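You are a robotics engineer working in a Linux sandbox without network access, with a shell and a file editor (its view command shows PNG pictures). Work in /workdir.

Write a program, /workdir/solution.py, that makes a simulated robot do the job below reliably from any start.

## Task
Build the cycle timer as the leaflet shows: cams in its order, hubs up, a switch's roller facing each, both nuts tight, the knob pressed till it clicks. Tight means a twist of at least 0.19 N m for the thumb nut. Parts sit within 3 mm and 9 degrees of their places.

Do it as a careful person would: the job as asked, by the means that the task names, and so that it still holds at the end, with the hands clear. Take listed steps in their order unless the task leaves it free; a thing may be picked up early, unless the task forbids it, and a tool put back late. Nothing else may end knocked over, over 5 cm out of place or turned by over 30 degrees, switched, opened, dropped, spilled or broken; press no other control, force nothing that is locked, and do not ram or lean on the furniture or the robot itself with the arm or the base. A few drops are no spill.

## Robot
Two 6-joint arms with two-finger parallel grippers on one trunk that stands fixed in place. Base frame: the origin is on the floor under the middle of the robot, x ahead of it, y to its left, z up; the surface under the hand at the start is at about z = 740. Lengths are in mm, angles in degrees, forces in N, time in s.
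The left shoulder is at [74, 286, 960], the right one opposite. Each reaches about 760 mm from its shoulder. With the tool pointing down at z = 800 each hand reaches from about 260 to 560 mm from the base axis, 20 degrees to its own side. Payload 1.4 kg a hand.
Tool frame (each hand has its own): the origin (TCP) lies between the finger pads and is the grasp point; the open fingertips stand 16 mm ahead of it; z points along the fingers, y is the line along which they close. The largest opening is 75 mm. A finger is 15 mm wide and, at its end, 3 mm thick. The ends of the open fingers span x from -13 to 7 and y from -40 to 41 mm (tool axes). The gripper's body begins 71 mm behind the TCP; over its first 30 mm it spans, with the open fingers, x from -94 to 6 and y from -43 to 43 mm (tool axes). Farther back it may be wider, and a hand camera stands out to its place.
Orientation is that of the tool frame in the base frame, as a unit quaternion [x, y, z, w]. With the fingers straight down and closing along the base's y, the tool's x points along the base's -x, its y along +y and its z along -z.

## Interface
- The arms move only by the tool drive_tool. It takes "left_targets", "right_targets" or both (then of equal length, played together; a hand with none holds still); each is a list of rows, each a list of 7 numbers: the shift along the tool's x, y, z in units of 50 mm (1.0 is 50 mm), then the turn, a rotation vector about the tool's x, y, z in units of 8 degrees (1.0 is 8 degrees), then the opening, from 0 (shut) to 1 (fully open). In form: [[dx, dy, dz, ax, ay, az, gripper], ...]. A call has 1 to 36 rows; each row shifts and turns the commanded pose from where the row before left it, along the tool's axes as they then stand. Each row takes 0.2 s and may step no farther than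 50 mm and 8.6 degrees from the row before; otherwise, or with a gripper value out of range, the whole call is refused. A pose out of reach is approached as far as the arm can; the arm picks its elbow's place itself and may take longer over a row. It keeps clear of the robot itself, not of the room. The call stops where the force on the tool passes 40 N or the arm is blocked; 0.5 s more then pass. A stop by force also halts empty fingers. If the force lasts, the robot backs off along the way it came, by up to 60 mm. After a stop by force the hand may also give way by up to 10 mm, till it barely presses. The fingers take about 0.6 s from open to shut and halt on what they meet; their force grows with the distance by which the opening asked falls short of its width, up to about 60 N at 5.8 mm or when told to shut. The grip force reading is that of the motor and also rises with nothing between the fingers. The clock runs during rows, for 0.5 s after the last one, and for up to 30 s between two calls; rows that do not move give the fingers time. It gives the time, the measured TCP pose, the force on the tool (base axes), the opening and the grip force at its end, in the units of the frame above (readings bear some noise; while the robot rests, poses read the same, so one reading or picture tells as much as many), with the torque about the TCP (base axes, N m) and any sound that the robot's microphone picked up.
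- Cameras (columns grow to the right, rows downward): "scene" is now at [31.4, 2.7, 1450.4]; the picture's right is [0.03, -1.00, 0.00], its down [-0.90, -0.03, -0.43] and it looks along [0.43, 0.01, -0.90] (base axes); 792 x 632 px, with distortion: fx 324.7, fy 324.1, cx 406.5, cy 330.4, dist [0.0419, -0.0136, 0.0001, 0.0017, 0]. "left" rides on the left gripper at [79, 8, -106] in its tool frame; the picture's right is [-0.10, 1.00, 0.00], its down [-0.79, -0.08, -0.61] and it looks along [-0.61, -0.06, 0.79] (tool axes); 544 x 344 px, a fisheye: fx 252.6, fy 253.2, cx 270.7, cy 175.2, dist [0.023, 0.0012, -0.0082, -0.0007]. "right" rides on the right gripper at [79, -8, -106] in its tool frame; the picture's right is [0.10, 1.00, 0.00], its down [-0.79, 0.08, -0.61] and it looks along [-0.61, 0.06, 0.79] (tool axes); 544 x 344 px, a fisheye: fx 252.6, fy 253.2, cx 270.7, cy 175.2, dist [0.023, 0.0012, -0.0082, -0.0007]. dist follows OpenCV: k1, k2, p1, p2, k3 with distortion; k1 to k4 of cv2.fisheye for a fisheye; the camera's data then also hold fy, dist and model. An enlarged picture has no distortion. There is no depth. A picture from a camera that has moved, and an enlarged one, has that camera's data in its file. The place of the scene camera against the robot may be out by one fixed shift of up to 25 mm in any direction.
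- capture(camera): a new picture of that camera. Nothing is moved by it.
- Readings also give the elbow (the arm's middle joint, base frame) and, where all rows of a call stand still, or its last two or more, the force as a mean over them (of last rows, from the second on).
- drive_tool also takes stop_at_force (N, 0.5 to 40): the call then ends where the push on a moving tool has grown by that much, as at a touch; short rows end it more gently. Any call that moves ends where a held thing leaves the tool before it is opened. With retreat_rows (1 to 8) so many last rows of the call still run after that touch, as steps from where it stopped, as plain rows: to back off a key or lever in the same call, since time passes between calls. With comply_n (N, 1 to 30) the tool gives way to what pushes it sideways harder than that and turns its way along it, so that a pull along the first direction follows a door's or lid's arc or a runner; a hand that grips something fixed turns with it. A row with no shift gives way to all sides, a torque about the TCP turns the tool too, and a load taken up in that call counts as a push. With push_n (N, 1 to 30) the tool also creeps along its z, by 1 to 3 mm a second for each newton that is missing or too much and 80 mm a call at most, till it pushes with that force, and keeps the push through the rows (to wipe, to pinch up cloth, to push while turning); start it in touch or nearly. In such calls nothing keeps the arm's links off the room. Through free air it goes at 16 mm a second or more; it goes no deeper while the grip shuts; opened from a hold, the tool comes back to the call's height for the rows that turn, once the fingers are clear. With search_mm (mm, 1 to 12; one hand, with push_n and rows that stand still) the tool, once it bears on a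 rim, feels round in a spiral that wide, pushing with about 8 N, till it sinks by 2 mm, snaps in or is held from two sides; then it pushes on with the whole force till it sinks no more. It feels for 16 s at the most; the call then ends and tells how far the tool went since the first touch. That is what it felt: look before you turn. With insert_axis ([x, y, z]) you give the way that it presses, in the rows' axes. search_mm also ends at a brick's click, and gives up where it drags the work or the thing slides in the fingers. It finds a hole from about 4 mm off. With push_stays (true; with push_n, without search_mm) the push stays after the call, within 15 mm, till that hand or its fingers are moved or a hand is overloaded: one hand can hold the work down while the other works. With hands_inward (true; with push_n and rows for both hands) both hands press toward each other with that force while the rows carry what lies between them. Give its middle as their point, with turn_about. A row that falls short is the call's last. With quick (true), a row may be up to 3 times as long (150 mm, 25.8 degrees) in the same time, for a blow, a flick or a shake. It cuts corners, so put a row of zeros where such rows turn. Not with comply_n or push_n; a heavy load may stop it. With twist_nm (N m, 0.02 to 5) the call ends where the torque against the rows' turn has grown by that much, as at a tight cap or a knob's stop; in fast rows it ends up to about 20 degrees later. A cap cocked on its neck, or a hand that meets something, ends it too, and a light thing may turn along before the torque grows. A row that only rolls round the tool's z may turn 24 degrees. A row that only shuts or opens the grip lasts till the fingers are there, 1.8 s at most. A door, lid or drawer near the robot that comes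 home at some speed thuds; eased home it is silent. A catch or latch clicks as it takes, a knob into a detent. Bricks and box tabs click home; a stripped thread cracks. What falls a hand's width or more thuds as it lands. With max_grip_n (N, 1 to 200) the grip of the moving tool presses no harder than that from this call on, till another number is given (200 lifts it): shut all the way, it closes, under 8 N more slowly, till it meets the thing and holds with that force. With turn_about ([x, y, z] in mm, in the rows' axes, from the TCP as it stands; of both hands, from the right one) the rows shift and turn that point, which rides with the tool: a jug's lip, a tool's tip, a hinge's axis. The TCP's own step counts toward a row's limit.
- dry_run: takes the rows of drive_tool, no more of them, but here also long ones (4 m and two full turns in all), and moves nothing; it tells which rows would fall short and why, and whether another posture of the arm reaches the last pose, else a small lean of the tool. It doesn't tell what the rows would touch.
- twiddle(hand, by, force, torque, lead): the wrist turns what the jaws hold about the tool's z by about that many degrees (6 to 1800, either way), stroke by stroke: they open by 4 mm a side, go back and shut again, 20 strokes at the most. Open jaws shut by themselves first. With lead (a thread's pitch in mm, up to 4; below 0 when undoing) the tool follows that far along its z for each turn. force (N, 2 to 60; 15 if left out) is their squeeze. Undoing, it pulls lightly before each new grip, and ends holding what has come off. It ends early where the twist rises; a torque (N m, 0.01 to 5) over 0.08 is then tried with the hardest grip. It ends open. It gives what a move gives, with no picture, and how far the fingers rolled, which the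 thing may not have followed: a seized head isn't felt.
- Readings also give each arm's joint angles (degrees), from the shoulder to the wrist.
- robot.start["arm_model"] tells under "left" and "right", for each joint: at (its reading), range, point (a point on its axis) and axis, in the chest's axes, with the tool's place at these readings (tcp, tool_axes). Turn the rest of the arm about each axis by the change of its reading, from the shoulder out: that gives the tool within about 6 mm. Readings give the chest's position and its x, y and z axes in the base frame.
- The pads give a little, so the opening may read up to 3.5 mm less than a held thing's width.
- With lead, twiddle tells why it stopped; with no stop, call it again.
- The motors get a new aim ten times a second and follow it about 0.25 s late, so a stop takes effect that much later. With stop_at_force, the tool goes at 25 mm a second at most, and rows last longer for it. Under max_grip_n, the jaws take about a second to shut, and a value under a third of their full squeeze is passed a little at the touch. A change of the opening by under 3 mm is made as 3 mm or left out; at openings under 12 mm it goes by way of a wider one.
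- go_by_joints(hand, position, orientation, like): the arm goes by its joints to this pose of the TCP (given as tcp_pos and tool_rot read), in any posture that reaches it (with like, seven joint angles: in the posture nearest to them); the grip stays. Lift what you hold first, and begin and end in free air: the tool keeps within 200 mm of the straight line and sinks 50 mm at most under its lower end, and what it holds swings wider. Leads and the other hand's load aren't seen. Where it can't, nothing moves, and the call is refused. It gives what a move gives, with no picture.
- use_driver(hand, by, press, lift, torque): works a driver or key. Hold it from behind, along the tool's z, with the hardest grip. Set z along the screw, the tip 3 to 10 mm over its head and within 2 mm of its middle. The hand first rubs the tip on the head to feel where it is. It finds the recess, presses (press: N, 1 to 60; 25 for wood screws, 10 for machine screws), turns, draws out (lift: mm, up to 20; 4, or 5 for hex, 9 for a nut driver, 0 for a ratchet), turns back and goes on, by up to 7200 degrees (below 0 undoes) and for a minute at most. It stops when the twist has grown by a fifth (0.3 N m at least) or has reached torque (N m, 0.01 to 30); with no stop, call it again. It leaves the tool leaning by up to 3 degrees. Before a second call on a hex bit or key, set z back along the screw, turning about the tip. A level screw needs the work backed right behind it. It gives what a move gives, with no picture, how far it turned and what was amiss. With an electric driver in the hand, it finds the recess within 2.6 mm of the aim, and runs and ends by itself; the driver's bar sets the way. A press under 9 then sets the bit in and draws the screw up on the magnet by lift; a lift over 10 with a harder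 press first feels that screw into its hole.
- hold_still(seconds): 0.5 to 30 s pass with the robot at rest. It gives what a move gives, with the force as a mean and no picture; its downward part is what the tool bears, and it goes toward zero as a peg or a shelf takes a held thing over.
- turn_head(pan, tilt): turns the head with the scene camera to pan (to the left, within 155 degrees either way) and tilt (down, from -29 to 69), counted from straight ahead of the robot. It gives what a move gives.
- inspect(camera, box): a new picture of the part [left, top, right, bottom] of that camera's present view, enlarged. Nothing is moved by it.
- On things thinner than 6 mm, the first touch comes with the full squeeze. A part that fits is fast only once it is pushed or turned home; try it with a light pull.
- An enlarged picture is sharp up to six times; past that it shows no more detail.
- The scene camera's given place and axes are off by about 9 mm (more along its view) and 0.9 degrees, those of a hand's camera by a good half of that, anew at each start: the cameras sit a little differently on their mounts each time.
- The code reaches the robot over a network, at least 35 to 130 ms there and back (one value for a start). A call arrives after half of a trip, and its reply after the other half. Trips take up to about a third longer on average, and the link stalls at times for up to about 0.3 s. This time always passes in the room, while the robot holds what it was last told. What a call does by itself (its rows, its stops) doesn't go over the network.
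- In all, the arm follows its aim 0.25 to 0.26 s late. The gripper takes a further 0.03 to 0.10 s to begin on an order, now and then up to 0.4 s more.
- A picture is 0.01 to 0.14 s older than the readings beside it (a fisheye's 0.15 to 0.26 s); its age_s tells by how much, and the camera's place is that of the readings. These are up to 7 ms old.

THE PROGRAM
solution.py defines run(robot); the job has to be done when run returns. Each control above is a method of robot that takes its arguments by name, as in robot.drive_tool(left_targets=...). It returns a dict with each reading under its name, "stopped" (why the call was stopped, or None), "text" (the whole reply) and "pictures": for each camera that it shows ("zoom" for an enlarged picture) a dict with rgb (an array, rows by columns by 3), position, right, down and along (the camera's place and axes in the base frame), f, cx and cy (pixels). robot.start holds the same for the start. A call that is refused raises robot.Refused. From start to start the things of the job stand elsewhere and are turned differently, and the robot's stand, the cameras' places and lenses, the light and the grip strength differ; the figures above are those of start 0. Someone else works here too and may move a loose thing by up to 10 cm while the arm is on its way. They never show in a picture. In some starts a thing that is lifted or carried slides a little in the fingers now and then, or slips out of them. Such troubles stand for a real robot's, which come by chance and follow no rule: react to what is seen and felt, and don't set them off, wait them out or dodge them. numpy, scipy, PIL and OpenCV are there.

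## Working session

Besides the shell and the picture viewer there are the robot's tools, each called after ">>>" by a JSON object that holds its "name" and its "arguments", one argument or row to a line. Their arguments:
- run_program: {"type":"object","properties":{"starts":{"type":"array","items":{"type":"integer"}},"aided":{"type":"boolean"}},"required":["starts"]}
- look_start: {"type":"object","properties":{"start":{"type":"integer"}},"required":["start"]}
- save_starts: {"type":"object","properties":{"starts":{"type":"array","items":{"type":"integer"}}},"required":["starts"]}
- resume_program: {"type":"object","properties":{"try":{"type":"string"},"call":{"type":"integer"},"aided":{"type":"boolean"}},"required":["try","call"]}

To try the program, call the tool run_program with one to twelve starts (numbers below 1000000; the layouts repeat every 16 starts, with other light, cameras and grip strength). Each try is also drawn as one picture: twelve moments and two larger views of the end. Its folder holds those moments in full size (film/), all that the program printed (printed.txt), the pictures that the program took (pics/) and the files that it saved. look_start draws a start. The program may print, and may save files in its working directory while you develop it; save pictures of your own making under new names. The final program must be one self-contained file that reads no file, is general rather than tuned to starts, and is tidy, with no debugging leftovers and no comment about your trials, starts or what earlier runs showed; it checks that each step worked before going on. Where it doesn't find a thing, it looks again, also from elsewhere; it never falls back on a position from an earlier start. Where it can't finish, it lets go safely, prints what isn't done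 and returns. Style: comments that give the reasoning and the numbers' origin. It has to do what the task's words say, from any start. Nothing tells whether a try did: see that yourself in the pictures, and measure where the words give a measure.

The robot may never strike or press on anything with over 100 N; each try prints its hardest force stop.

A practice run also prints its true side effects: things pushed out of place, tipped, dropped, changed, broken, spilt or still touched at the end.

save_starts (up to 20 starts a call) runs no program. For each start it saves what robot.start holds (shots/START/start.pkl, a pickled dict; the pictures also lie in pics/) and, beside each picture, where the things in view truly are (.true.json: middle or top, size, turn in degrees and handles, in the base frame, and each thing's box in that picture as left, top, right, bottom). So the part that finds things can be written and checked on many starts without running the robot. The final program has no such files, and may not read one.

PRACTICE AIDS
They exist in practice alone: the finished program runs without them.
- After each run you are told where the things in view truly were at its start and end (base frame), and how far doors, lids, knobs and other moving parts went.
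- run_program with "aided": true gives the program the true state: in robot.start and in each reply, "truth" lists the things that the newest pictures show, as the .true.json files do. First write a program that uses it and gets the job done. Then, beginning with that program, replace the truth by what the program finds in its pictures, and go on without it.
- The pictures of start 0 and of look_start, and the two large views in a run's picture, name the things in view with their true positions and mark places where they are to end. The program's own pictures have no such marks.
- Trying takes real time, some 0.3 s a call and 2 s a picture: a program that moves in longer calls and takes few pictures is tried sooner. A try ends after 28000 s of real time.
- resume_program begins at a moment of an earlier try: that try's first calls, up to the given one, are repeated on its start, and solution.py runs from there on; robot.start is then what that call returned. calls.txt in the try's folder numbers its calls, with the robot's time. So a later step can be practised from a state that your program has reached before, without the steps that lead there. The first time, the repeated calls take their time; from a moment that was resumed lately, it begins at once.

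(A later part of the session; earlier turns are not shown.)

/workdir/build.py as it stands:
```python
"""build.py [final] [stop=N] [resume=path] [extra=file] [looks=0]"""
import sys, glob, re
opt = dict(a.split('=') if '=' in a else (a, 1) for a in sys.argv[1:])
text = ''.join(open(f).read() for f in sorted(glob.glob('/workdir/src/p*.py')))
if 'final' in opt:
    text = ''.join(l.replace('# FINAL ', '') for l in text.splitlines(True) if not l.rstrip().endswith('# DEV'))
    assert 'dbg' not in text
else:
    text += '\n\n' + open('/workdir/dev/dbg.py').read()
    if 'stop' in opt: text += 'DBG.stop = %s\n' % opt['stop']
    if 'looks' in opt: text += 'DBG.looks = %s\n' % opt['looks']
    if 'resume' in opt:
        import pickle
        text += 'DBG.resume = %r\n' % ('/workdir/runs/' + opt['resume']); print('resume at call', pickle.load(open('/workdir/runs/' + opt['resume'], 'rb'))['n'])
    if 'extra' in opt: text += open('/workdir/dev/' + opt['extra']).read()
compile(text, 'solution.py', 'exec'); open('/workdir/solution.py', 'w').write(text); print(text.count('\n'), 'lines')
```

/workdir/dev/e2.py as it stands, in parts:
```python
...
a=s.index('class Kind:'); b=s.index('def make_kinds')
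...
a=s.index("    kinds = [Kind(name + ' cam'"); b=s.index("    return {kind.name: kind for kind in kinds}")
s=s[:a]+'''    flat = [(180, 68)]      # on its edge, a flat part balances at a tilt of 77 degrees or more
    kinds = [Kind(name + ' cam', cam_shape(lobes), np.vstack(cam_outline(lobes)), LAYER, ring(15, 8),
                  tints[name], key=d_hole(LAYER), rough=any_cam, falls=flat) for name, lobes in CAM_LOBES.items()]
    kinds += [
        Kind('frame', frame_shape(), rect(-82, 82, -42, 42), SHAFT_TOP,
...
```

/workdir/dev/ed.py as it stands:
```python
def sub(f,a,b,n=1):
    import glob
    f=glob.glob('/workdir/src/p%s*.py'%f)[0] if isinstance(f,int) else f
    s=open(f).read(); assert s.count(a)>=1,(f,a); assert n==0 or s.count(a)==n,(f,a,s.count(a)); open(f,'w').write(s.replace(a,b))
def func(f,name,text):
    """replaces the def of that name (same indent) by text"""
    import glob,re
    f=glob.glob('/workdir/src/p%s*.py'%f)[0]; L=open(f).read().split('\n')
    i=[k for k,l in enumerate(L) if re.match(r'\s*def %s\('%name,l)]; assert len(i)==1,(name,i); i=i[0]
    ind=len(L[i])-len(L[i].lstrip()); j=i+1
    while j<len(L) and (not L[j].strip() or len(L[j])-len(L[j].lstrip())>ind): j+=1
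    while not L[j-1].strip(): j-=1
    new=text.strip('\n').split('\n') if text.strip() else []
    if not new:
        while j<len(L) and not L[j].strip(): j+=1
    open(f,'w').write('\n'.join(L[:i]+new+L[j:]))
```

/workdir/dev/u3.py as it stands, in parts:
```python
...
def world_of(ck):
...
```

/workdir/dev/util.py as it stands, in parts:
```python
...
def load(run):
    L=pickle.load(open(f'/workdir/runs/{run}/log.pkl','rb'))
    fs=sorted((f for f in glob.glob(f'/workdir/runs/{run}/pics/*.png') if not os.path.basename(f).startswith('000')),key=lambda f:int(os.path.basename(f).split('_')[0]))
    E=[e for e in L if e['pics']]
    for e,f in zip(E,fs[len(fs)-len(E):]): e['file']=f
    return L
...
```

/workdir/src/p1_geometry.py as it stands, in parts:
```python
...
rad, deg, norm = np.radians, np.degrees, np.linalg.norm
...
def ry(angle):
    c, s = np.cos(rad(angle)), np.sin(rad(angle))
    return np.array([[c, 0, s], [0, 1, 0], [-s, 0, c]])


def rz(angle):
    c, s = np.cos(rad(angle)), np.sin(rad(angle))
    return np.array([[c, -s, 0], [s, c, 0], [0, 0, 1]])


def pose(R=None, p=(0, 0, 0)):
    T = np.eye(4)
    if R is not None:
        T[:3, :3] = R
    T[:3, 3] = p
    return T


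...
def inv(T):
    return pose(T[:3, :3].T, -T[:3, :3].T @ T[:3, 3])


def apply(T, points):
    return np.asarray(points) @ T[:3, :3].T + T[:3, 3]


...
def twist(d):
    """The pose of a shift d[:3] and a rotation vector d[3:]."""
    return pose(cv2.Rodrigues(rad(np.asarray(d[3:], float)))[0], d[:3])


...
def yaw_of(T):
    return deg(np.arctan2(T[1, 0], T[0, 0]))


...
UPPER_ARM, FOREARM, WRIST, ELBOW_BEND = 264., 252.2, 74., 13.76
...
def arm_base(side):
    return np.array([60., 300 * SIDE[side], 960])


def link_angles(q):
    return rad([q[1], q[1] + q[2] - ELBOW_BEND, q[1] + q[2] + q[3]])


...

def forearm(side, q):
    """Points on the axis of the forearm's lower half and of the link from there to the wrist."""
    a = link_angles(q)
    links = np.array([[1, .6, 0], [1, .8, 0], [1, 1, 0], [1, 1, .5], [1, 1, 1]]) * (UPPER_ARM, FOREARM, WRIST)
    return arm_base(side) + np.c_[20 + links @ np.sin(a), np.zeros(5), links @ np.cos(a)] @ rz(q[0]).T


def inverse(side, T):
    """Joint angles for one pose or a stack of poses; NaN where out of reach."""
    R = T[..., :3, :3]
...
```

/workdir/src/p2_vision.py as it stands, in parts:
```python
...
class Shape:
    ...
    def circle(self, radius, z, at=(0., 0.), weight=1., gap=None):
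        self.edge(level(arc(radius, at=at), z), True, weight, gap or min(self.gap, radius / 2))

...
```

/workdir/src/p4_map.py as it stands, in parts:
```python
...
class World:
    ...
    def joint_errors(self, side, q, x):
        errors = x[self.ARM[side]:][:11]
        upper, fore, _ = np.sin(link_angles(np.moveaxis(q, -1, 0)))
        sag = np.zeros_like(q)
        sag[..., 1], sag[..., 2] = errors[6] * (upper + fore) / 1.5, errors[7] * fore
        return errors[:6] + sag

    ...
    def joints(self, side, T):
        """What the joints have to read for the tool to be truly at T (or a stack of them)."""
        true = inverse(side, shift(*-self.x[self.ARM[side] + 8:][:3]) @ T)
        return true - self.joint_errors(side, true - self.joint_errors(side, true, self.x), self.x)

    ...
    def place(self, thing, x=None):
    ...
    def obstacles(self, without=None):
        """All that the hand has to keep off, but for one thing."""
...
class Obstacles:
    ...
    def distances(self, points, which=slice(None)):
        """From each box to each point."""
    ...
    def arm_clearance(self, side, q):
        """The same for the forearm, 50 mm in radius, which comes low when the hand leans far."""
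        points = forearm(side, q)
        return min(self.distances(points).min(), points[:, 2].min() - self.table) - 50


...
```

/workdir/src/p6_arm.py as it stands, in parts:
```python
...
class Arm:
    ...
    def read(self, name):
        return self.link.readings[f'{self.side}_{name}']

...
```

```bash
cd /workdir; cat src/p7_eyes.py; cat dev/x6.py; cat dev/ev.sh
```

```text
# ---------------------------------------------------------------------------- finding things

def corners_of(thing, grow=0.):
    """Points that span the thing in a picture, in its own axes."""
    kind = thing.kind
    rim = kind.outline * (1 + grow / norm(kind.outline, axis=1)[:, None])
    top = rim * (.85, .1) if kind.name == 'frame' else rim
    return np.vstack([level(rim, 0), level(top, kind.height)])


class Eyes:
    """Keeps the map true with the head's and the hands' cameras."""
    # Patches of the table for the head camera; together they span what the arms can reach.
    PATCHES, PATCH_HALF = [(x, y) for x in (310, 630) for y in (-285, 85, 455)], 210.

    def __init__(self, link, world, arms):
        self.link, self.world, self.arms = link, world, arms

    def ready(self, side):
        """The arm, with the other one out of its way and its readings' errors known."""
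        arm = self.arms[side]
        for other in self.arms.values():
            if other is not arm:
                other.park()
        if not arm.calibrated:
            self.calibrate(arm)
        return arm

    # The head camera.

    def head_picture(self, points=None):
        """The whole view, or an enlarged one of the points."""
        if points is None:
            self.wide = View(self.link.call('capture', camera='scene')['pictures']['scene'], 'scene')
            return self.wide
        uv = self.wide.pixels(apply(inv(self.world.camera(self.wide)), points))
        size = self.wide.rgb.shape[1::-1]
        box = np.r_[np.clip(uv.min(0), 0, size), np.clip(uv.max(0), 0, size)].astype(int).tolist()
        return View(self.link.call('inspect', camera='scene', box=box)['pictures']['zoom'], 'scene')

    def sight_platform(self):
        """The robot's own platform shows how the head camera sits."""
        view = self.head_picture()
        fit = spot_platform(view, self.world.camera(view))
        if fit.score > .4:
            self.world.learn(view, self.world.platform, fit)

    def read_leaflet(self):
        """Maps the leaflet and gives the cams' names from the bottom up."""
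        world, shape = self.world, leaflet_shape()
        for glance in (None, (12, 52), (-12, 52), (0, 64)):
            if glance:
                self.link.call('turn_head', pan=glance[0], tilt=glance[1])
            wide = self.head_picture()
            fit = spot_leaflet(wide, world.camera(wide), world.table)
            if fit.score < .55:
                continue
            board = world.camera(wide) @ fit.T
            view = self.head_picture(apply(board, level(rect(-240, 240, -10, 330), 0)))
            fit = fit_shape(shape, inv(world.camera(view)) @ board, view, (), (5, 5, 8, 1, 1, 1), 4.)
            dbg_fit('leaflet', view, shape, fit)  # DEV
            order = read_cam_order(view, fit.T)
            if order:
                world.put(world.leaflet, world.camera(view) @ fit.T)
                world.learn(view, world.leaflet, fit)
                return order
        raise Trouble('the leaflet could not be read')

    def missing(self):
        loads = [arm.load for arm in self.arms.values()]
        return [thing for thing in self.world.things
                if not thing.mapped and thing.seat is None and thing not in loads]

    def is_ruled_out(self, kind, T):
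        """Whether a part at T would hang in the air, or lie where the map already has one."""
        world = self.world
        for thing in world.things:
            if thing.mapped or thing.seat is not None:
                x, y, z = apply(inv(world.place(thing)) @ T, (0, 0, kind.height / 2))
                over = (abs(thing.kind.outline).max(0) + 4 > (abs(x), abs(y))).all()
                if thing is world.frame:
                    if over != (T[2, 3] > world.table + 22) and not (kind.rest and not over):
                        return True
                elif over and (-np.inf if thing.mapped else -4) < z < thing.kind.height + 4:
                    return True
        return False

    def spot(self, view, centre, half, screens=()):
        """What a view of a patch shows of the missing kinds, as (merit, view, kind, fit)."""
        world, camera = self.world, self.world.camera(view)
        leaflet, sought = inv(camera) @ world.place(world.leaflet), []
        for thing in self.missing():
            if thing.has_fallen:
                rests = {0., thing.kind.rest}
                if abs(world.place(world.frame)[:2, 3] - centre).max() < half + 40:
                    rests |= {BASE_HEIGHT, BASE_HEIGHT + (POSTS_TOP + 3) * (world.frame.kind is CLOSED_FRAME)}
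                sought += product(thing.kind.upright.lies, rests, [True])
            else:
                sought.append((thing.kind, thing.rest, False))
        found = spot_parts(view, inv(camera) @ shift(*centre, world.table), half, dict.fromkeys(sought), screens,
                           lambda kind, T: behind_leaflet(T[:3, 3], leaflet) or self.is_ruled_out(kind, camera @ T))
        return [(merit, view, kind, fit) for merit, kind, fit in found]

    def enter(self, found):
        """Maps the missing things at their best sightings."""
        world = self.world
        for merit, view, kind, fit in sorted(found, key=lambda sighting: -sighting[0]):
            T = world.camera(view) @ fit.T
            thing = next((thing for thing in self.missing() if thing.may_be(kind, T)), None)
            if thing and merit > .42 and not self.is_ruled_out(kind, T):
                dbg_fit('spot ' + kind.name, view, kind.shape, fit, (), merit, T[:3, 3], yaw_of(T), 'lie %.0f' % tilt_of(kind.lie))  # DEV
                world.put(thing, T)
                if thing.has_fallen:
                    world.lay(thing, kind, view, fit)
                elif not world.learn(view, thing, fit):
                    thing.mapped = False
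                    continue
                thing.turn_is_sure, thing.last_seen = not (kind.disc or thing.has_fallen), None
                world.found_at.append(world.place(thing)[:2, 3])
                if kind.rest and thing is not world.frame and not world.sticks:
                    world.sticks = [world.place(thing) @ shift(x, 0, -kind.rest) for x in (-36, 36)]

    def survey(self):
        """Looks for the missing things with the head camera."""
        for arm in self.arms.values():
            arm.park()
        self.head_picture()
        found = []
        for x, y in self.PATCHES:
            view = self.head_picture(level(rect(x - 190, x + 200, y - 215, y + 215), self.world.table))
            found += self.spot(view, (x, y), self.PATCH_HALF)
        # A sighting at the rim of its picture is a poor one; the frame gets a picture of its own.
        frames = [sighting for sighting in found if sighting[2].name == 'frame']
        if frames:
            _, view, _, fit = max(frames, key=lambda sighting: sighting[0])
            self.find_frame(self.world.camera(view) @ fit.T, 15.)
        self.enter(found)
        dbg('survey: missing', [thing.name for thing in self.missing()])  # DEV

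    def find_frame(self, T, radius):
        """Maps the frame, which stands within radius of T, with the head camera."""
        world, frame = self.world, self.world.frame
        view = self.head_picture(apply(T, corners_of(frame, 35 + radius)))
        fit = recognise(frame.kind, inv(world.camera(view)) @ T, view, radius, 180.)
        dbg_fit('find frame', view, frame.kind.shape, fit)  # DEV
        if fit.score > frame.kind.least_score:
            world.put(frame, world.camera(view) @ fit.T)
            frame.turn_is_sure = world.learn(view, frame, fit)
            world.found_at += list(apply(world.place(frame), level(frame.kind.outline, 0))[:, :2])

    # The hands' cameras.

    def viewpoint(self, side, point, distance, roll=0., without=None):
        """Joints for a look at the point from about that far, with the last joint near roll."""
        world, options = self.world, []
        for yaw, pitch, lean, slant, farther in product(range(-180, 180, 15), (-20, 0, 15, 30), (-20, 0, 20),
                                                        (12, 25), (0, 60, 130)):
            R = pointing_down(yaw, pitch, lean)
            ray = R @ ry(-slant)[:, 2]
            eye = point - (distance + farther) * ray
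            options.append((.1 * deg(np.arccos(-ray[2])) + .04 * farther + .05 * np.hypot(pitch, lean),
                            eye, pose(R, eye - R @ world.mounts[side][:3, 3])))
        costs, eyes, tools = map(np.array, zip(*options))
        qs = world.joints(side, tools)
        costs = costs + reach_cost(world, side, tools, 0) + .06 * np.nan_to_num(abs(qs[:, 5] - roll))
        obstacles, screens = world.obstacles(), world.obstacles(without=without)
        for k in np.argsort(costs)[:np.isfinite(costs).sum()]:
            sight = np.linspace(eyes[k], point, 20)[:-2]
            if (tools[k][2, 3] > world.table + 80 and obstacles.clearance(tools[k], hand_points(75)) >= 30
                    and (without is world.frame or screens.distances(sight).min() > 4)):
                return qs[k]
        return None

    def overlook(self, thing, roll=0., distance=230.):
        """Brings the nearer hand that can to where it sees a thing on the frame."""
        point = self.world.place(thing)[:3, 3]
        for side in sorted(SIDE, key=lambda side: norm((point - arm_base(side))[:2])):
            if self.viewpoint(side, point, distance, roll, self.world.frame) is not None:
                arm = self.ready(side)
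                arm.opening = 75.
                arm.travel(self.viewpoint(side, point, distance, roll, self.world.frame))
                return arm
        raise Trouble(f'no hand can look at the {thing.name}')

    def screens(self, view, thing=None):
        """What may hide the thing: the fingers, their load and the things about it."""
        world, arm = self.world, self.arms[view.camera]
        back, hand = inv(world.camera(view)), inv(world.mounts[arm.side])
        screens = [(fingers_shape(round(view.width)), hand, 1.5)]
        if arm.load and thing is not arm.load:
            screens.append((arm.load.kind.shape, hand @ arm.held, 1.5))
        if thing and thing is not arm.load:
            here = world.place(thing)[:3, 3]
            screens += [(other.kind.shape, back @ world.place(other), 1.) for other in world.things
                        if other is not thing and (other.mapped or other.seat is not None)
                        and norm(world.place(other)[:3, 3] - here) < 130 + other.kind.radius
                        and not (thing.kind is CLOSED_FRAME and other.name == 'top plate')]
        return screens

    def measure(self, arm, thing, view=None):
        """Where the arm sees a mapped thing, or None if it is not there. The pose is in the
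        terms of this arm's model here and now, so it holds more finely than the map."""
        world, kind = self.world, thing.kind
        view = view or arm.look(apply(world.place(thing), corners_of(thing, 14 if arm.looks > 1 else 45)))
        expected, spread = world.expect(view, thing)
        screens = self.screens(view, thing)
        leeway = np.r_[5, 5, 2 * spread[2] + 1, 2 * spread[3:5] + .3, 6]
        turn = np.clip(3 * spread[5], 6, 180) if thing.turn_is_sure else 180.
        for radius, turn in ((np.clip(3 * spread[:2].max(), 6, 50), turn), (25 + kind.radius / 2, 180.)):
            fit = recognise(kind, expected, view, radius, turn, screens, leeway)
            if thing is world.frame or .25 < fit.score < .7:
                fit = polish(kind.shape, fit, expected, view, screens, leeway)
            if kind.key and turn <= 90:
                fit = right_way_round(kind, fit, view, screens, leeway, .12)
            misfit = colour_misfit(kind, fit.T, view) if thing is not world.frame else 0.
            dbg_fit('measure ' + thing.name, view, kind.shape, fit, screens, 'misfit', misfit, 'spread', spread)  # DEV
            if fit.score < kind.least_score or misfit > 2.:
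                continue
            if not (thing.turn_is_sure and world.learn(view, thing, fit)):
                world.put(thing, world.camera(view) @ fit.T)
                if not world.learn(view, thing, fit):
                    continue
            thing.turn_is_sure = True
            arm.looks += 1
            return world.camera(view) @ fit.T
        return None

    def measure_fallen(self, arm, thing):
        """The same for a part that has fallen; it also finds which way up that lies."""
        world = self.world
        view = arm.look(apply(world.place(thing), corners_of(thing, 20)))
        expected, screens = inv(world.camera(view)) @ world.place(thing), self.screens(view, thing)
        sightings = []
        for kind in thing.kind.upright.lies:
            fit = recognise_fallen(kind, expected, view, 18., screens)
            sightings.append((evidence(kind, fit, view), kind, fit))
            dbg_fit('fallen %s %.0f' % (kind.name, tilt_of(kind.lie)), view, kind.shape, fit, screens, untwist(inv(expected) @ fit.T))  # DEV
        _, kind, fit = max(sightings, key=lambda sighting: sighting[0])
        if fit.score < kind.least_score or colour_misfit(kind, fit.T, view) > 2.:
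            return None
        world.lay(thing, kind, view, fit)
        return world.place(thing)

    def measure_load(self, arm, just_taken=False):
        """Finds how the part lies in the fingers now."""
        kind, mount = arm.load.kind, self.world.mounts[arm.side]
        if arm.has_lost_load():
            raise Trouble(f'the {kind.name} slipped out of the fingers')
        view = arm.look(apply(arm.tool @ arm.held, corners_of(arm.load, 10)))
        expected, screens, leeway = inv(mount) @ arm.held, self.screens(view, arm.load), (3, 3, 2, 3, 3, 4)
        fit = fit_shape(kind.shape, expected, view, screens, leeway, 1.5)
        # A disc turns only by rolling between the fingers; its hole tells more than the clutter
        # behind it only if there is reason to ask.
        rolled = kind.disc and (just_taken or norm((fit.T - expected)[:3, 3]) > 1.2)
        if rolled or fit.score < .7:
            fit = max(fit, recognise(kind, expected, view, 8., 16., screens, leeway), key=lambda f: f.score)
        if fit.score < .7:
            fit = polish(kind.shape, fit, expected, view, screens, leeway)
        if fit.score < .5:
            fit = nudge(kind.shape, fit, view, screens, (3, 3, 10, 3, 3, 4), (1.2, 1.2, 1.5, 4, 4, 3))
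        dbg_fit('load ' + kind.name, view, kind.shape, fit, screens, untwist(inv(expected) @ fit.T))  # DEV
        if fit.score < kind.least_score:
            raise Trouble(f'the {kind.name} is not seen in the fingers')
        arm.held = mount @ fit.T

    def calibrate(self, arm):
        """Looks at the frame and at parts with the wrist turned three ways, which tells the
        joints' offsets apart."""
        world = self.world

        def face(thing, distance, roll):
            q = self.viewpoint(arm.side, world.place(thing)[:3, 3], distance, roll, thing)
            if q is not None:
                arm.travel(q)
            return q is not None
        if not any(face(world.frame, 340, roll) and self.find_bearings(arm) for roll in (0, -45, 45, -90)):
            raise Trouble(f'the {arm.side} hand\'s camera did not find its bearings')
        near = sorted((thing for thing in world.things if thing.mapped and thing is not world.frame
                       and thing.kind.repeats and not thing.kind.disc),
                      key=lambda thing: abs(norm((world.place(thing)[:3, 3] - arm_base(arm.side))[:2]) - 400))
        for thing, distance, roll in zip([world.frame] + near, (300, 260, 230), (70, -70, 0)):
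            if face(thing, distance, roll):
                self.measure(arm, thing)
        arm.calibrated = True

    def find_bearings(self, arm):
        """An arm's first look is at the frame, which nothing else resembles."""
        world, frame = self.world, self.world.frame
        if not arm.find_mount():
            return False
        view = arm.look(apply(world.place(frame), corners_of(frame, 55)))
        fit = recognise_blindly(frame.kind, world.expect(view, frame)[0], view, self.screens(view, frame))
        dbg_fit('measure frame', view, frame.kind.shape, fit)  # DEV
        return fit.score > .55 and world.learn(view, frame, fit)

    def scan(self, centre, sides=tuple(SIDE)):
        """Looks for the missing things on one patch, with the nearer hand that can."""
        point = np.r_[centre, self.world.table]
        for side in sorted(sides, key=lambda side: norm((point - arm_base(side))[:2])):
            if self.viewpoint(side, point, 320) is not None:
                arm = self.ready(side)
                q = self.viewpoint(side, point, 320)
                if q is not None:
                    arm.opening = 75.
                    arm.travel(q)
                    view = arm.look(point + level(arc(150, count=12), 0))
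                    self.enter(self.spot(view, centre, 130., self.screens(view)))
                    return

    def search(self, wanted, near=None):
        """Scans the table by hand till wanted() holds. With no pose to begin near, what lies
        under the robot's platform or behind its arms comes first, since the head cannot see it."""
        patches = [(x, y) for x in (220, 70, 400, 580) for y in range(660, -661, -165)
                   if x > 100 or abs(y) > PLATFORM_HALF[1]]
        if near is not None:
            patches.sort(key=lambda patch: norm(patch - near[:2, 3]))
        for patch in patches:
            if not wanted() and norm(np.array(self.world.found_at) - patch, axis=1).min() < 190:
                self.scan(patch)

    def find(self, thing):
        """Maps a missing thing: where it was, then from the head, then by hand all over."""
        def found():
            return thing.mapped
        if thing.last_seen is not None:
            self.scan(thing.last_seen[:2, 3])
        if not found():
            self.survey()
        self.search(found, thing.last_seen)
        if not found():
            thing.not_at = []
            raise Trouble(f'the {thing.name} was not found')


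RNG = np.random.default_rng()
class Tipped(Exception): pass
KEY = {'dial': 'cycle dial', 'spacer': 'switch spacer', 'switch': 'micro switch'}
_call = dbg_call
def dbg_call(control, arguments, reply):
    _call(control, arguments, reply)
    if reply.get('pictures'): DBG.truth = reply.get('truth', [])
_mf = Eyes.measure_fallen
def measure_fallen(self, arm, thing):
    at = self.world.place(thing)[:2, 3]; seen = _mf(self, arm, thing)
    dbg('JUDGED', thing.name, None if seen is None else 'lie %.0f rest %.0f lean %.0f' % (tilt_of(thing.kind.lie), thing.rest, tilt_of(thing.stance)), at.round(),
        'TRUTH', [(t['centre'], t['tilt']) for t in DBG.truth if t['name'] == KEY.get(thing.name, thing.name) and norm(np.array(t['centre'][:2]) - at) < 60])
    return seen
Eyes.measure_fallen = measure_fallen
ONLY = []
_named = World.named
World.named = lambda w, n: [t for t in ONLY if t.name == n] or _named(w, n)
def upset(self, thing, seat, balance):
    k = thing.kind; f = k.upright.lies[-1]; p = copy(k)
    p.upright = SimpleNamespace(shape=SimpleNamespace(points=apply(f.lie, k.upright.shape.points)), lies=[p])
    p.lie, p.balance, thing.kind = k.lie @ inv(f.lie), balance, p
    def put_down(arm, spot=None):
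        Builder.put_down(self, arm, spot)
        if not thing.mapped: raise Tipped
    self.put_down = put_down
    try: self.fetch(thing.name, seat)
    except Tipped: pass
    finally:
        del self.put_down; thing.kind = k
def build(self):
    self.prepare(); dbg_checkpoint(self)
    seats = dict(self.steps[::-1]); w = self.world
    names = [RNG.choice([c + ' cam' for c in CAM_LOBES] + ['white cam', 'switch', 'switch', 'switch']), RNG.choice(['thumb nut', 'knob']), RNG.choice(['ratchet wheel', 'ratchet wheel', 'dial', 'dial', 'spacer'])]
    for name in RNG.permutation(names):
        ONLY[:] = []; c = [t for t in w.named(name) if t.mapped]
        if not c or DBG.time > 560: continue
        thing = min(c, key=lambda t: norm(w.place(t)[:2, 3] - (330, 200))); ONLY[:] = [thing]; seat = seats[name]
        try:
            dbg('UPSET', name); upset(self, thing, seat, thing.kind.lies[-1].balance)
            if name in ('thumb nut', 'knob') and RNG.random() < .7:
                self.eyes.find(thing); dbg('UPSET again', tilt_of(thing.kind.lie)); upset(self, thing, seat, 25)
        except MISHAPS as t:
            dbg('TROUBLE', t, '' if isinstance(t, Trouble) else traceback.format_exc()[-500:]); self.recover(seat)
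        for attempt in range(2):
            try:
                dbg('RECOVER', name); arm = self.fetch(name, seat); dbg('RECOVERED', name); self.put_down(arm); break
            except MISHAPS as t:
                dbg('TROUBLE', t, '' if isinstance(t, Trouble) else traceback.format_exc()[-500:]); dbg_checkpoint(self, '_%d' % DBG.n); self.recover(seat)
                if 'not found' in str(t): thing.seat = shift(z=-500); break
                if DBG.time > 700: break
    self.steps = []
Builder.build = build
for d in runs/$1; do echo "=== $(basename $d)"; grep -E "UPSET|JUDGED|RECOVERED|put down.*tilt [1-9]|TROUBLE|STOPPED|drag " $d/dbg.txt | sed -E 's/put down ([a-z ]+)\[.*\] tilt ([0-9]+).*/release \2/; s/ rest 0 lean 0 \[[^]]*\]//; s/TRUTH \[\(\[[^]]*\], ([0-9]+)\)\]/T\1/; s/TRUTH \[\]/T?/; s/^ *([0-9]+) +[0-9.]+ /\1 /; s/JUDGED [a-z ]+ lie/J/' | cut -c1-110 | tr '\n' ';' | sed 's/; *\([0-9]* UPSET [a-z]\)/\n\1/g' ; echo; done
```

```bash
cd /workdir/dev; cat t57.py; cat x8.py; cat u3.py; ls ../runs/027_start0 ../runs/027_start0/pics | head -30
```

```text
from u3 import *
for run,ns in (('026_start0',range(95,102)),('026_start8',range(88,92)),('024_start48',[835])):
    w=world_of(run+'/ck00.pkl'); o=w.obstacles(); j=np.load('/workdir/runs/'+run+'/joints.npy'); print(run, w.place(w.frame)[:3,3], L.yaw_of(w.place(w.frame)))
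    for r in j:
        if r[0] in ns:
            side='left' if r[1]>0 else 'right'; P=L.forearm(side,r[2:8]); d=o.distances(P); b,p=np.unravel_index(d.argmin(),d.shape)
            H=L.apply(L.forward(side,r[2:8]),L.hand_points(40)); dh=o.distances(H); bh,ph=np.unravel_index(dh.argmin(),dh.shape)
            print(r[0], r[2:8].round(), 'lag', r[8:14], 'F', r[14:17], 'box',b,'pt',p,P[p].round(),d.min().round(), 'hand', bh, L.hand_points(40)[ph].round(), dh.min().round())
def run(robot):
    r = robot.inspect(camera='scene', box=[300, 180, 620, 440])
    cv2.imwrite('a.jpg', r['pictures']['zoom']['rgb'][:, :, ::-1]); print(r['right_joint angles'] if 'right_joint angles' in r else '')
import sys,pickle,numpy as np,types
from u2 import *
G=lib(); L=types.SimpleNamespace(**G); GG=L.fit_shape.__globals__
GG['dbg']=GG['dbg_fit']=lambda *a,**k:None
def world_of(ck):
    st=pickle.load(open('/workdir/runs/'+ck,'rb')); w=L.World(); things=[w.leaflet]+w.things
    vars(w).update(st['w'])
    for t,d in zip(things,st['things']):
        d=dict(d)
        if 'rest' in d: t.stance=L.shift(z=d.pop('rest'))
        vars(t).update(d)
    if w.named('top plate')[0].seat is not None: w.frame.kind=L.CLOSED_FRAME
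    return w
def eyes_of(w): return L.Eyes(None,w,{s:types.SimpleNamespace(load=None,side=s) for s in L.SIDE})
../runs/027_start0:
a.jpg
calls.txt
film
film.png
pics
printed.txt
solution.py

../runs/027_start0/pics:
124_zoom.json
124_zoom.png
```

```bash
cd /workdir/dev; cat > t58.py <<'E'
from u3 import *
import json,cv2
run='026_start0'; w=world_of(run+'/ck00.pkl'); o=w.obstacles(); j=np.load('/workdir/runs/'+run+'/joints.npy')
print(w.place(w.frame)[:3,3], L.yaw_of(w.place(w.frame)))
for r in j:
    if 95<=r[0]<=102: print(r[0], r[2:8].round(1), r[8:14].round(1), r[14:17])
print(open('/workdir/runs/027_start0/printed.txt').read()[-300:])
d=json.load(open('/workdir/runs/027_start0/pics/124_zoom.json')); print(d)
E
python3 t58.py; grep -n "blocked" -B6 -A3 ../runs/026_start0/dbg.txt | cut -c1-260 | head -30; tail -3 ../runs/027_start0/calls.txt | cut -c1-300
```

```text
[446.64  16.68 769.56] 130.9714257230543
96.0 [42.7 59.4 80.3 54.4 73.  73.9] [-0.2  2.4  1.3  2.1  0.7  0.7] [-0.1  1.1  2.6]
98.0 [42.8 59.5 79.9 53.6 73.  73.9] [-0.   0.  -0.   0.1 -0.  -0.1] [-0.5 -0.7 -0.3]
101.0 [42.8 59.3 80.5 52.8 73.1 75.1] [-0.   0.  -0.   0.1 -0.  -0. ] [ 1.1 -0.1  0.1]


{'position': [31.4, 2.7, 1450.4], 'right': [0.0352, -0.9994, 0.0], 'down': [-0.9024, -0.0318, -0.4297], 'along': [0.4294, 0.0151, -0.903], 'f': 794.8, 'cx': 269.4, 'cy': 365.2, 'age_s': 0.03}
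115-  91  180.5 stroke 1.51 [-0.08  0.54  0.1  -0.04  0.25 -0.11] aim 1.76 [-2.1, -4.4, 5.3]
116-  91  180.5 pick off [ 0.08 -0.04 -0.5  -0.21 -0.13 -0.05]
117-  92  182.0 grip 42.70 44.25 46.30
118-  94  183.4 fit load blue cam score 0.55 n 261 [ 0.47 -2.03 -0.6   1.13  0.31 -0.12]
119-  94  183.4 put down blue cam [220.83 116.99 822.57] tilt 65 [43. 66. 80. 53. 73. 74.]
120-  95  184.5 route (0, 9, 10, 10) 0.00
121:  97  192.3 STOPPED drive_tool stopped in row 7 (right hand): the arm was blocked (forearm on something outside); the commanded pose is now the measured one | time: 192.3 left_tcp_pos: [39.8, 514.6, 1037.2] left_tool_rot: [0.735, -0.672, -0.068, -0.061] le
122-  98  193.4 TEXT drive_tool heard: thud
123:  99  194.6 STOPPED drive_tool stopped in row 4 (right hand): the arm was blocked (forearm on something outside); the commanded pose is now the measured one | time: 194.6 left_tcp_pos: [40.2, 514.6, 1037.0] left_tool_rot: [0.735, -0.672, -0.068, -0.061] le
124:  99  194.6 TROUBLE the right arm was stopped: stopped in row 4 (right hand): the arm was blocked (forearm on something outside); the commanded pose is now the measured one 
125- 101  196.3 RECOVER blue cam
126- 102  197.1 route (0, 4, 8, 8) 0.00
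127- 104  203.2 route (0, 0, 1, 1) 0.00
96 190.4 s drive_tool
97 192.3 s drive_tool
98 192.3 s inspect
```

View /workdir/runs/027_start0/film.png

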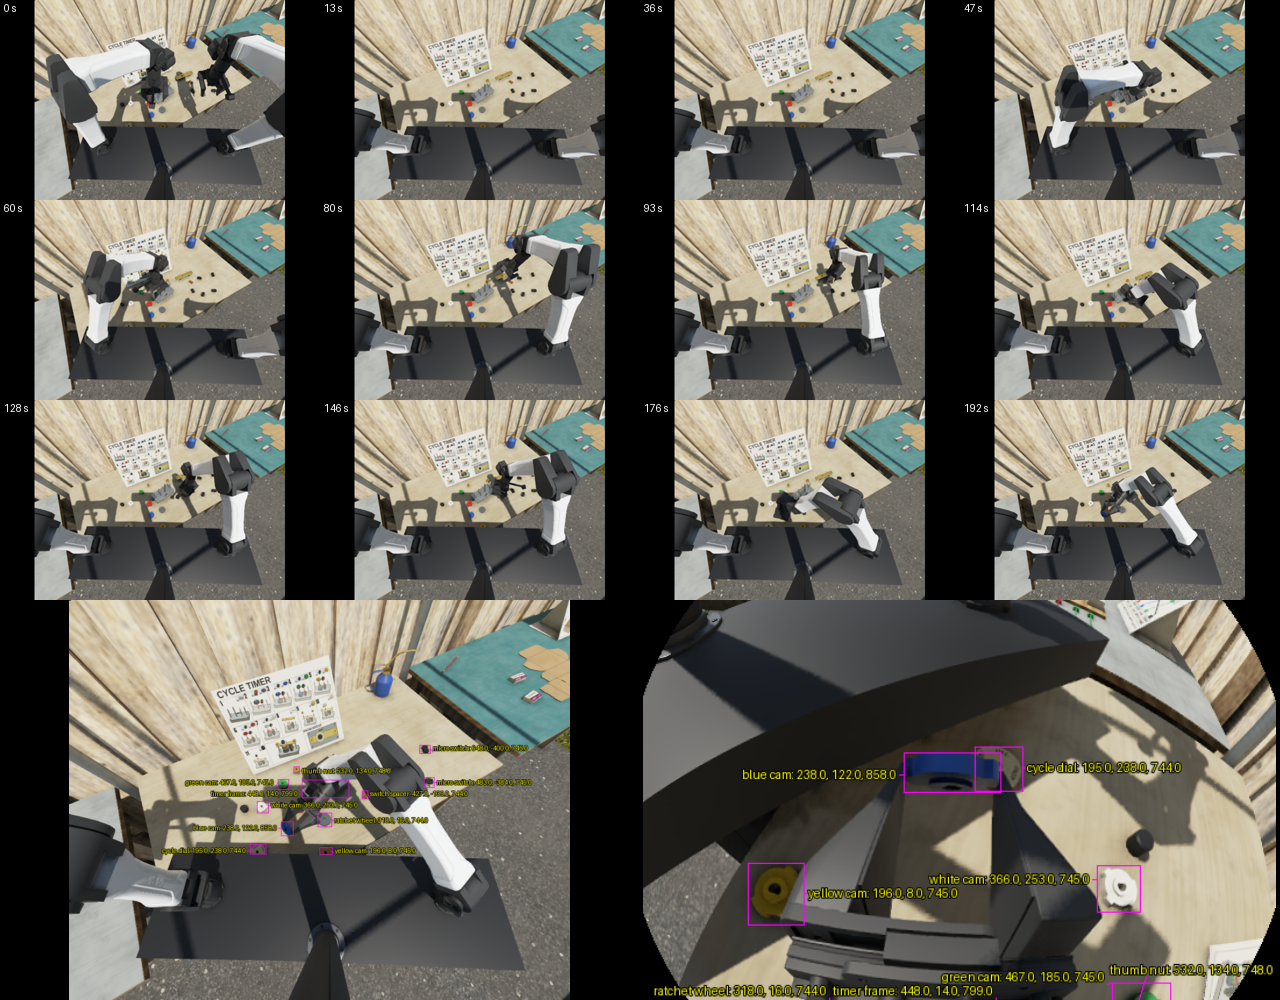

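```bash
cd /workdir/dev; cat >> t58.py <<'E'
q=np.array([42.7,59.4,80.3,54.4,73.,73.9]); qt=q+w.joint_errors('right',q,w.x)
w2=world_of(run+'/'+sorted(f for f in __import__('os').listdir('/workdir/runs/'+run) if f.startswith('ck'))[-1]); qt=q+w2.joint_errors('right',q,w2.x); print(qt-q)
cam=L.pose(np.array([d['right'],d['down'],d['along']]).T,d['position'])@L.twist(w.x[22:28])
im=cv2.imread('/workdir/runs/027_start0/a.jpg'); im=cv2.resize(im,None,fx=2,fy=2)
def px(p):
    c=L.apply(L.inv(cam),p); return (2*(c[:2]/c[2]*d['f']+(d['cx'],d['cy']))).astype(int), 2*d['f']/c[2]
P=L.forearm('right',qt); R=L.rz(qt[0])@L.ry(qt[1:4].sum())
for p in P:
    u,s=px(p); cv2.circle(im,u,4,(0,0,255),-1)
u,s=px(P[-1]); cv2.circle(im,u,int(50*s),(0,0,255),1)
for k in (-100,-80,-60,-40,-20,20,40):
    p=P[-1]+k*R[:,0]; u,s=px(p); cv2.circle(im,u,3,(0,255,0),-1); print(k,p.round(),o.distances(p[None]).min().round())
F=w.place(w.frame)
for x,z in ((68,78),(-68,78),(-20,89)):
    for zz in range(0,z+1,6):
        u,s=px(L.apply(F,(x,0,zz))); cv2.circle(im,u,2,(255,255,0),-1)
cv2.imwrite('/workdir/pics/a.png',im[200:1000,100:1000])
E
python3 t58.py | tail -8
```

```text
[0. 0. 0. 0. 0. 0.]
-100 [450.  60. 850.] 24.0
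-80 [436.  47. 855.] 22.0
-60 [421.  33. 860.] 26.0
-40 [407.  20. 865.] 35.0
-20 [393.   7. 870.] 50.0
20 [364. -19. 879.] 86.0
40 [350. -32. 884.] 105.0
```

View /workdir/pics/a.png

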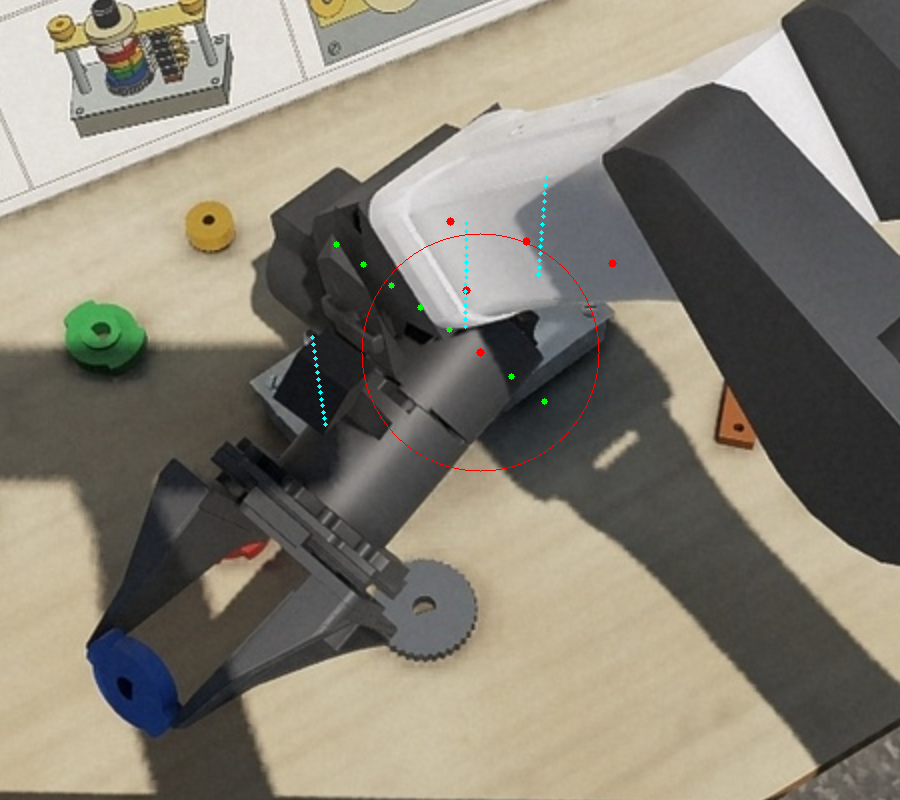

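```bash
cd /workdir/dev; python3 - <<'E'
from ed import *
func(1,'forearm','''def forearm(side, q):
    """Points on the axes of the forearm's lower half, of the link from there to the wrist and
    of the motor that stands out from the wrist; and how thick the arm is about each."""
    a = link_angles(q)
    links = np.array([[1, .6, 0], [1, .8, 0], [1, 1, 0], [1, 1, .5], [1, 1, 1]]) * (UPPER_ARM, FOREARM, WRIST)
    points = np.c_[20 + links @ np.sin(a), np.zeros(5), links @ np.cos(a)]
    points = np.vstack([points, points[-1] - np.outer((50, 70, 90), ry(deg(a[2]))[:, 0])])
    return arm_base(side) + points @ rz(q[0]).T, np.repeat((50, 38), (5, 3))
''')
sub(4,'''        """The same for the forearm, 50 mm in radius, which comes low when the hand leans far."""
        points = forearm(side, q)
        return min(self.distances(points).min(), points[:, 2].min() - self.table) - 50''','''        """The same for the forearm and the wrist, which come low when the hand leans far."""
        points, radii = forearm(side, q)
        return (np.minimum(self.distances(points).min(0), points[:, 2] - self.table) - radii).min()''')
E
cd ..; python3 build.py looks=0; cd dev; cat > t59.py <<'E'
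from u3 import *
import glob,os
for run in sorted(glob.glob('/workdir/runs/02[46]_*')):
    run=os.path.basename(run)
    try: w=world_of(run+'/ck01.pkl')
    except Exception: w=world_of(run+'/ck00.pkl')
    o=w.obstacles(); j=np.load('/workdir/runs/'+run+'/joints.npy'); out=[]
    for r in j:
        side='left' if r[1]>0 else 'right'; P,rr=L.forearm(side,r[2:8]); d=o.distances(P)-rr; b,p=np.unravel_index(d.argmin(),d.shape)
        out.append((round(d.min()),int(r[0]),int(b),int(p)))
    out.sort(); print(run,out[0],'leaflet',min([x for x in out if x[2]==1],default=None))
E
python3 t59.py
```

```text
2741 lines
024_start48 (6, 835, 0, 4) leaflet (37, 22, 1, 7)
024_start50 (4, 32, 3, 7) leaflet (92, 256, 1, 7)
024_start51 (36, 65, 12, 7) leaflet (61, 92, 1, 7)
024_start53 (19, 437, 3, 7) leaflet (65, 654, 1, 7)
024_start54 (17, 462, 1, 7) leaflet (17, 462, 1, 7)
024_start55 (38, 320, 0, 4) leaflet (44, 290, 1, 7)
024_start56 (19, 78, 3, 7) leaflet (39, 616, 1, 7)
024_start57 (32, 260, 8, 7) leaflet (51, 380, 1, 7)
024_start58 (44, 295, 8, 6) leaflet (67, 85, 1, 7)
024_start61 (40, 377, 0, 4) leaflet (42, 780, 1, 7)
024_start62 (8, 936, 1, 7) leaflet (8, 936, 1, 7)
024_start63 (39, 80, 3, 7) leaflet (39, 148, 1, 7)
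026_start0 (-17, 96, 13, 7) leaflet (41, 22, 1, 7)
026_start1 (6, 289, 2, 7) leaflet (21, 86, 1, 7)
026_start10 (-14, 307, 20, 7) leaflet (190, 233, 1, 7)
026_start13 (7, 200, 16, 7) leaflet (101, 243, 1, 7)
026_start2 (28, 86, 18, 7) leaflet (105, 54, 1, 7)
026_start3 (33, 220, 0, 4) leaflet (144, 25, 1, 7)
026_start4 (18, 177, 3, 7) leaflet None
026_start5 (12, 193, 12, 7) leaflet (80, 131, 1, 7)
026_start6 (-15, 101, 1, 7) leaflet (-15, 101, 1, 7)
026_start7 (20, 58, 0, 3) leaflet (112, 25, 1, 7)
026_start8 (-11, 89, 7, 4) leaflet (124, 54, 1, 7)
026_start9 (33, 32, 0, 4) leaflet (108, 230, 1, 7)
```

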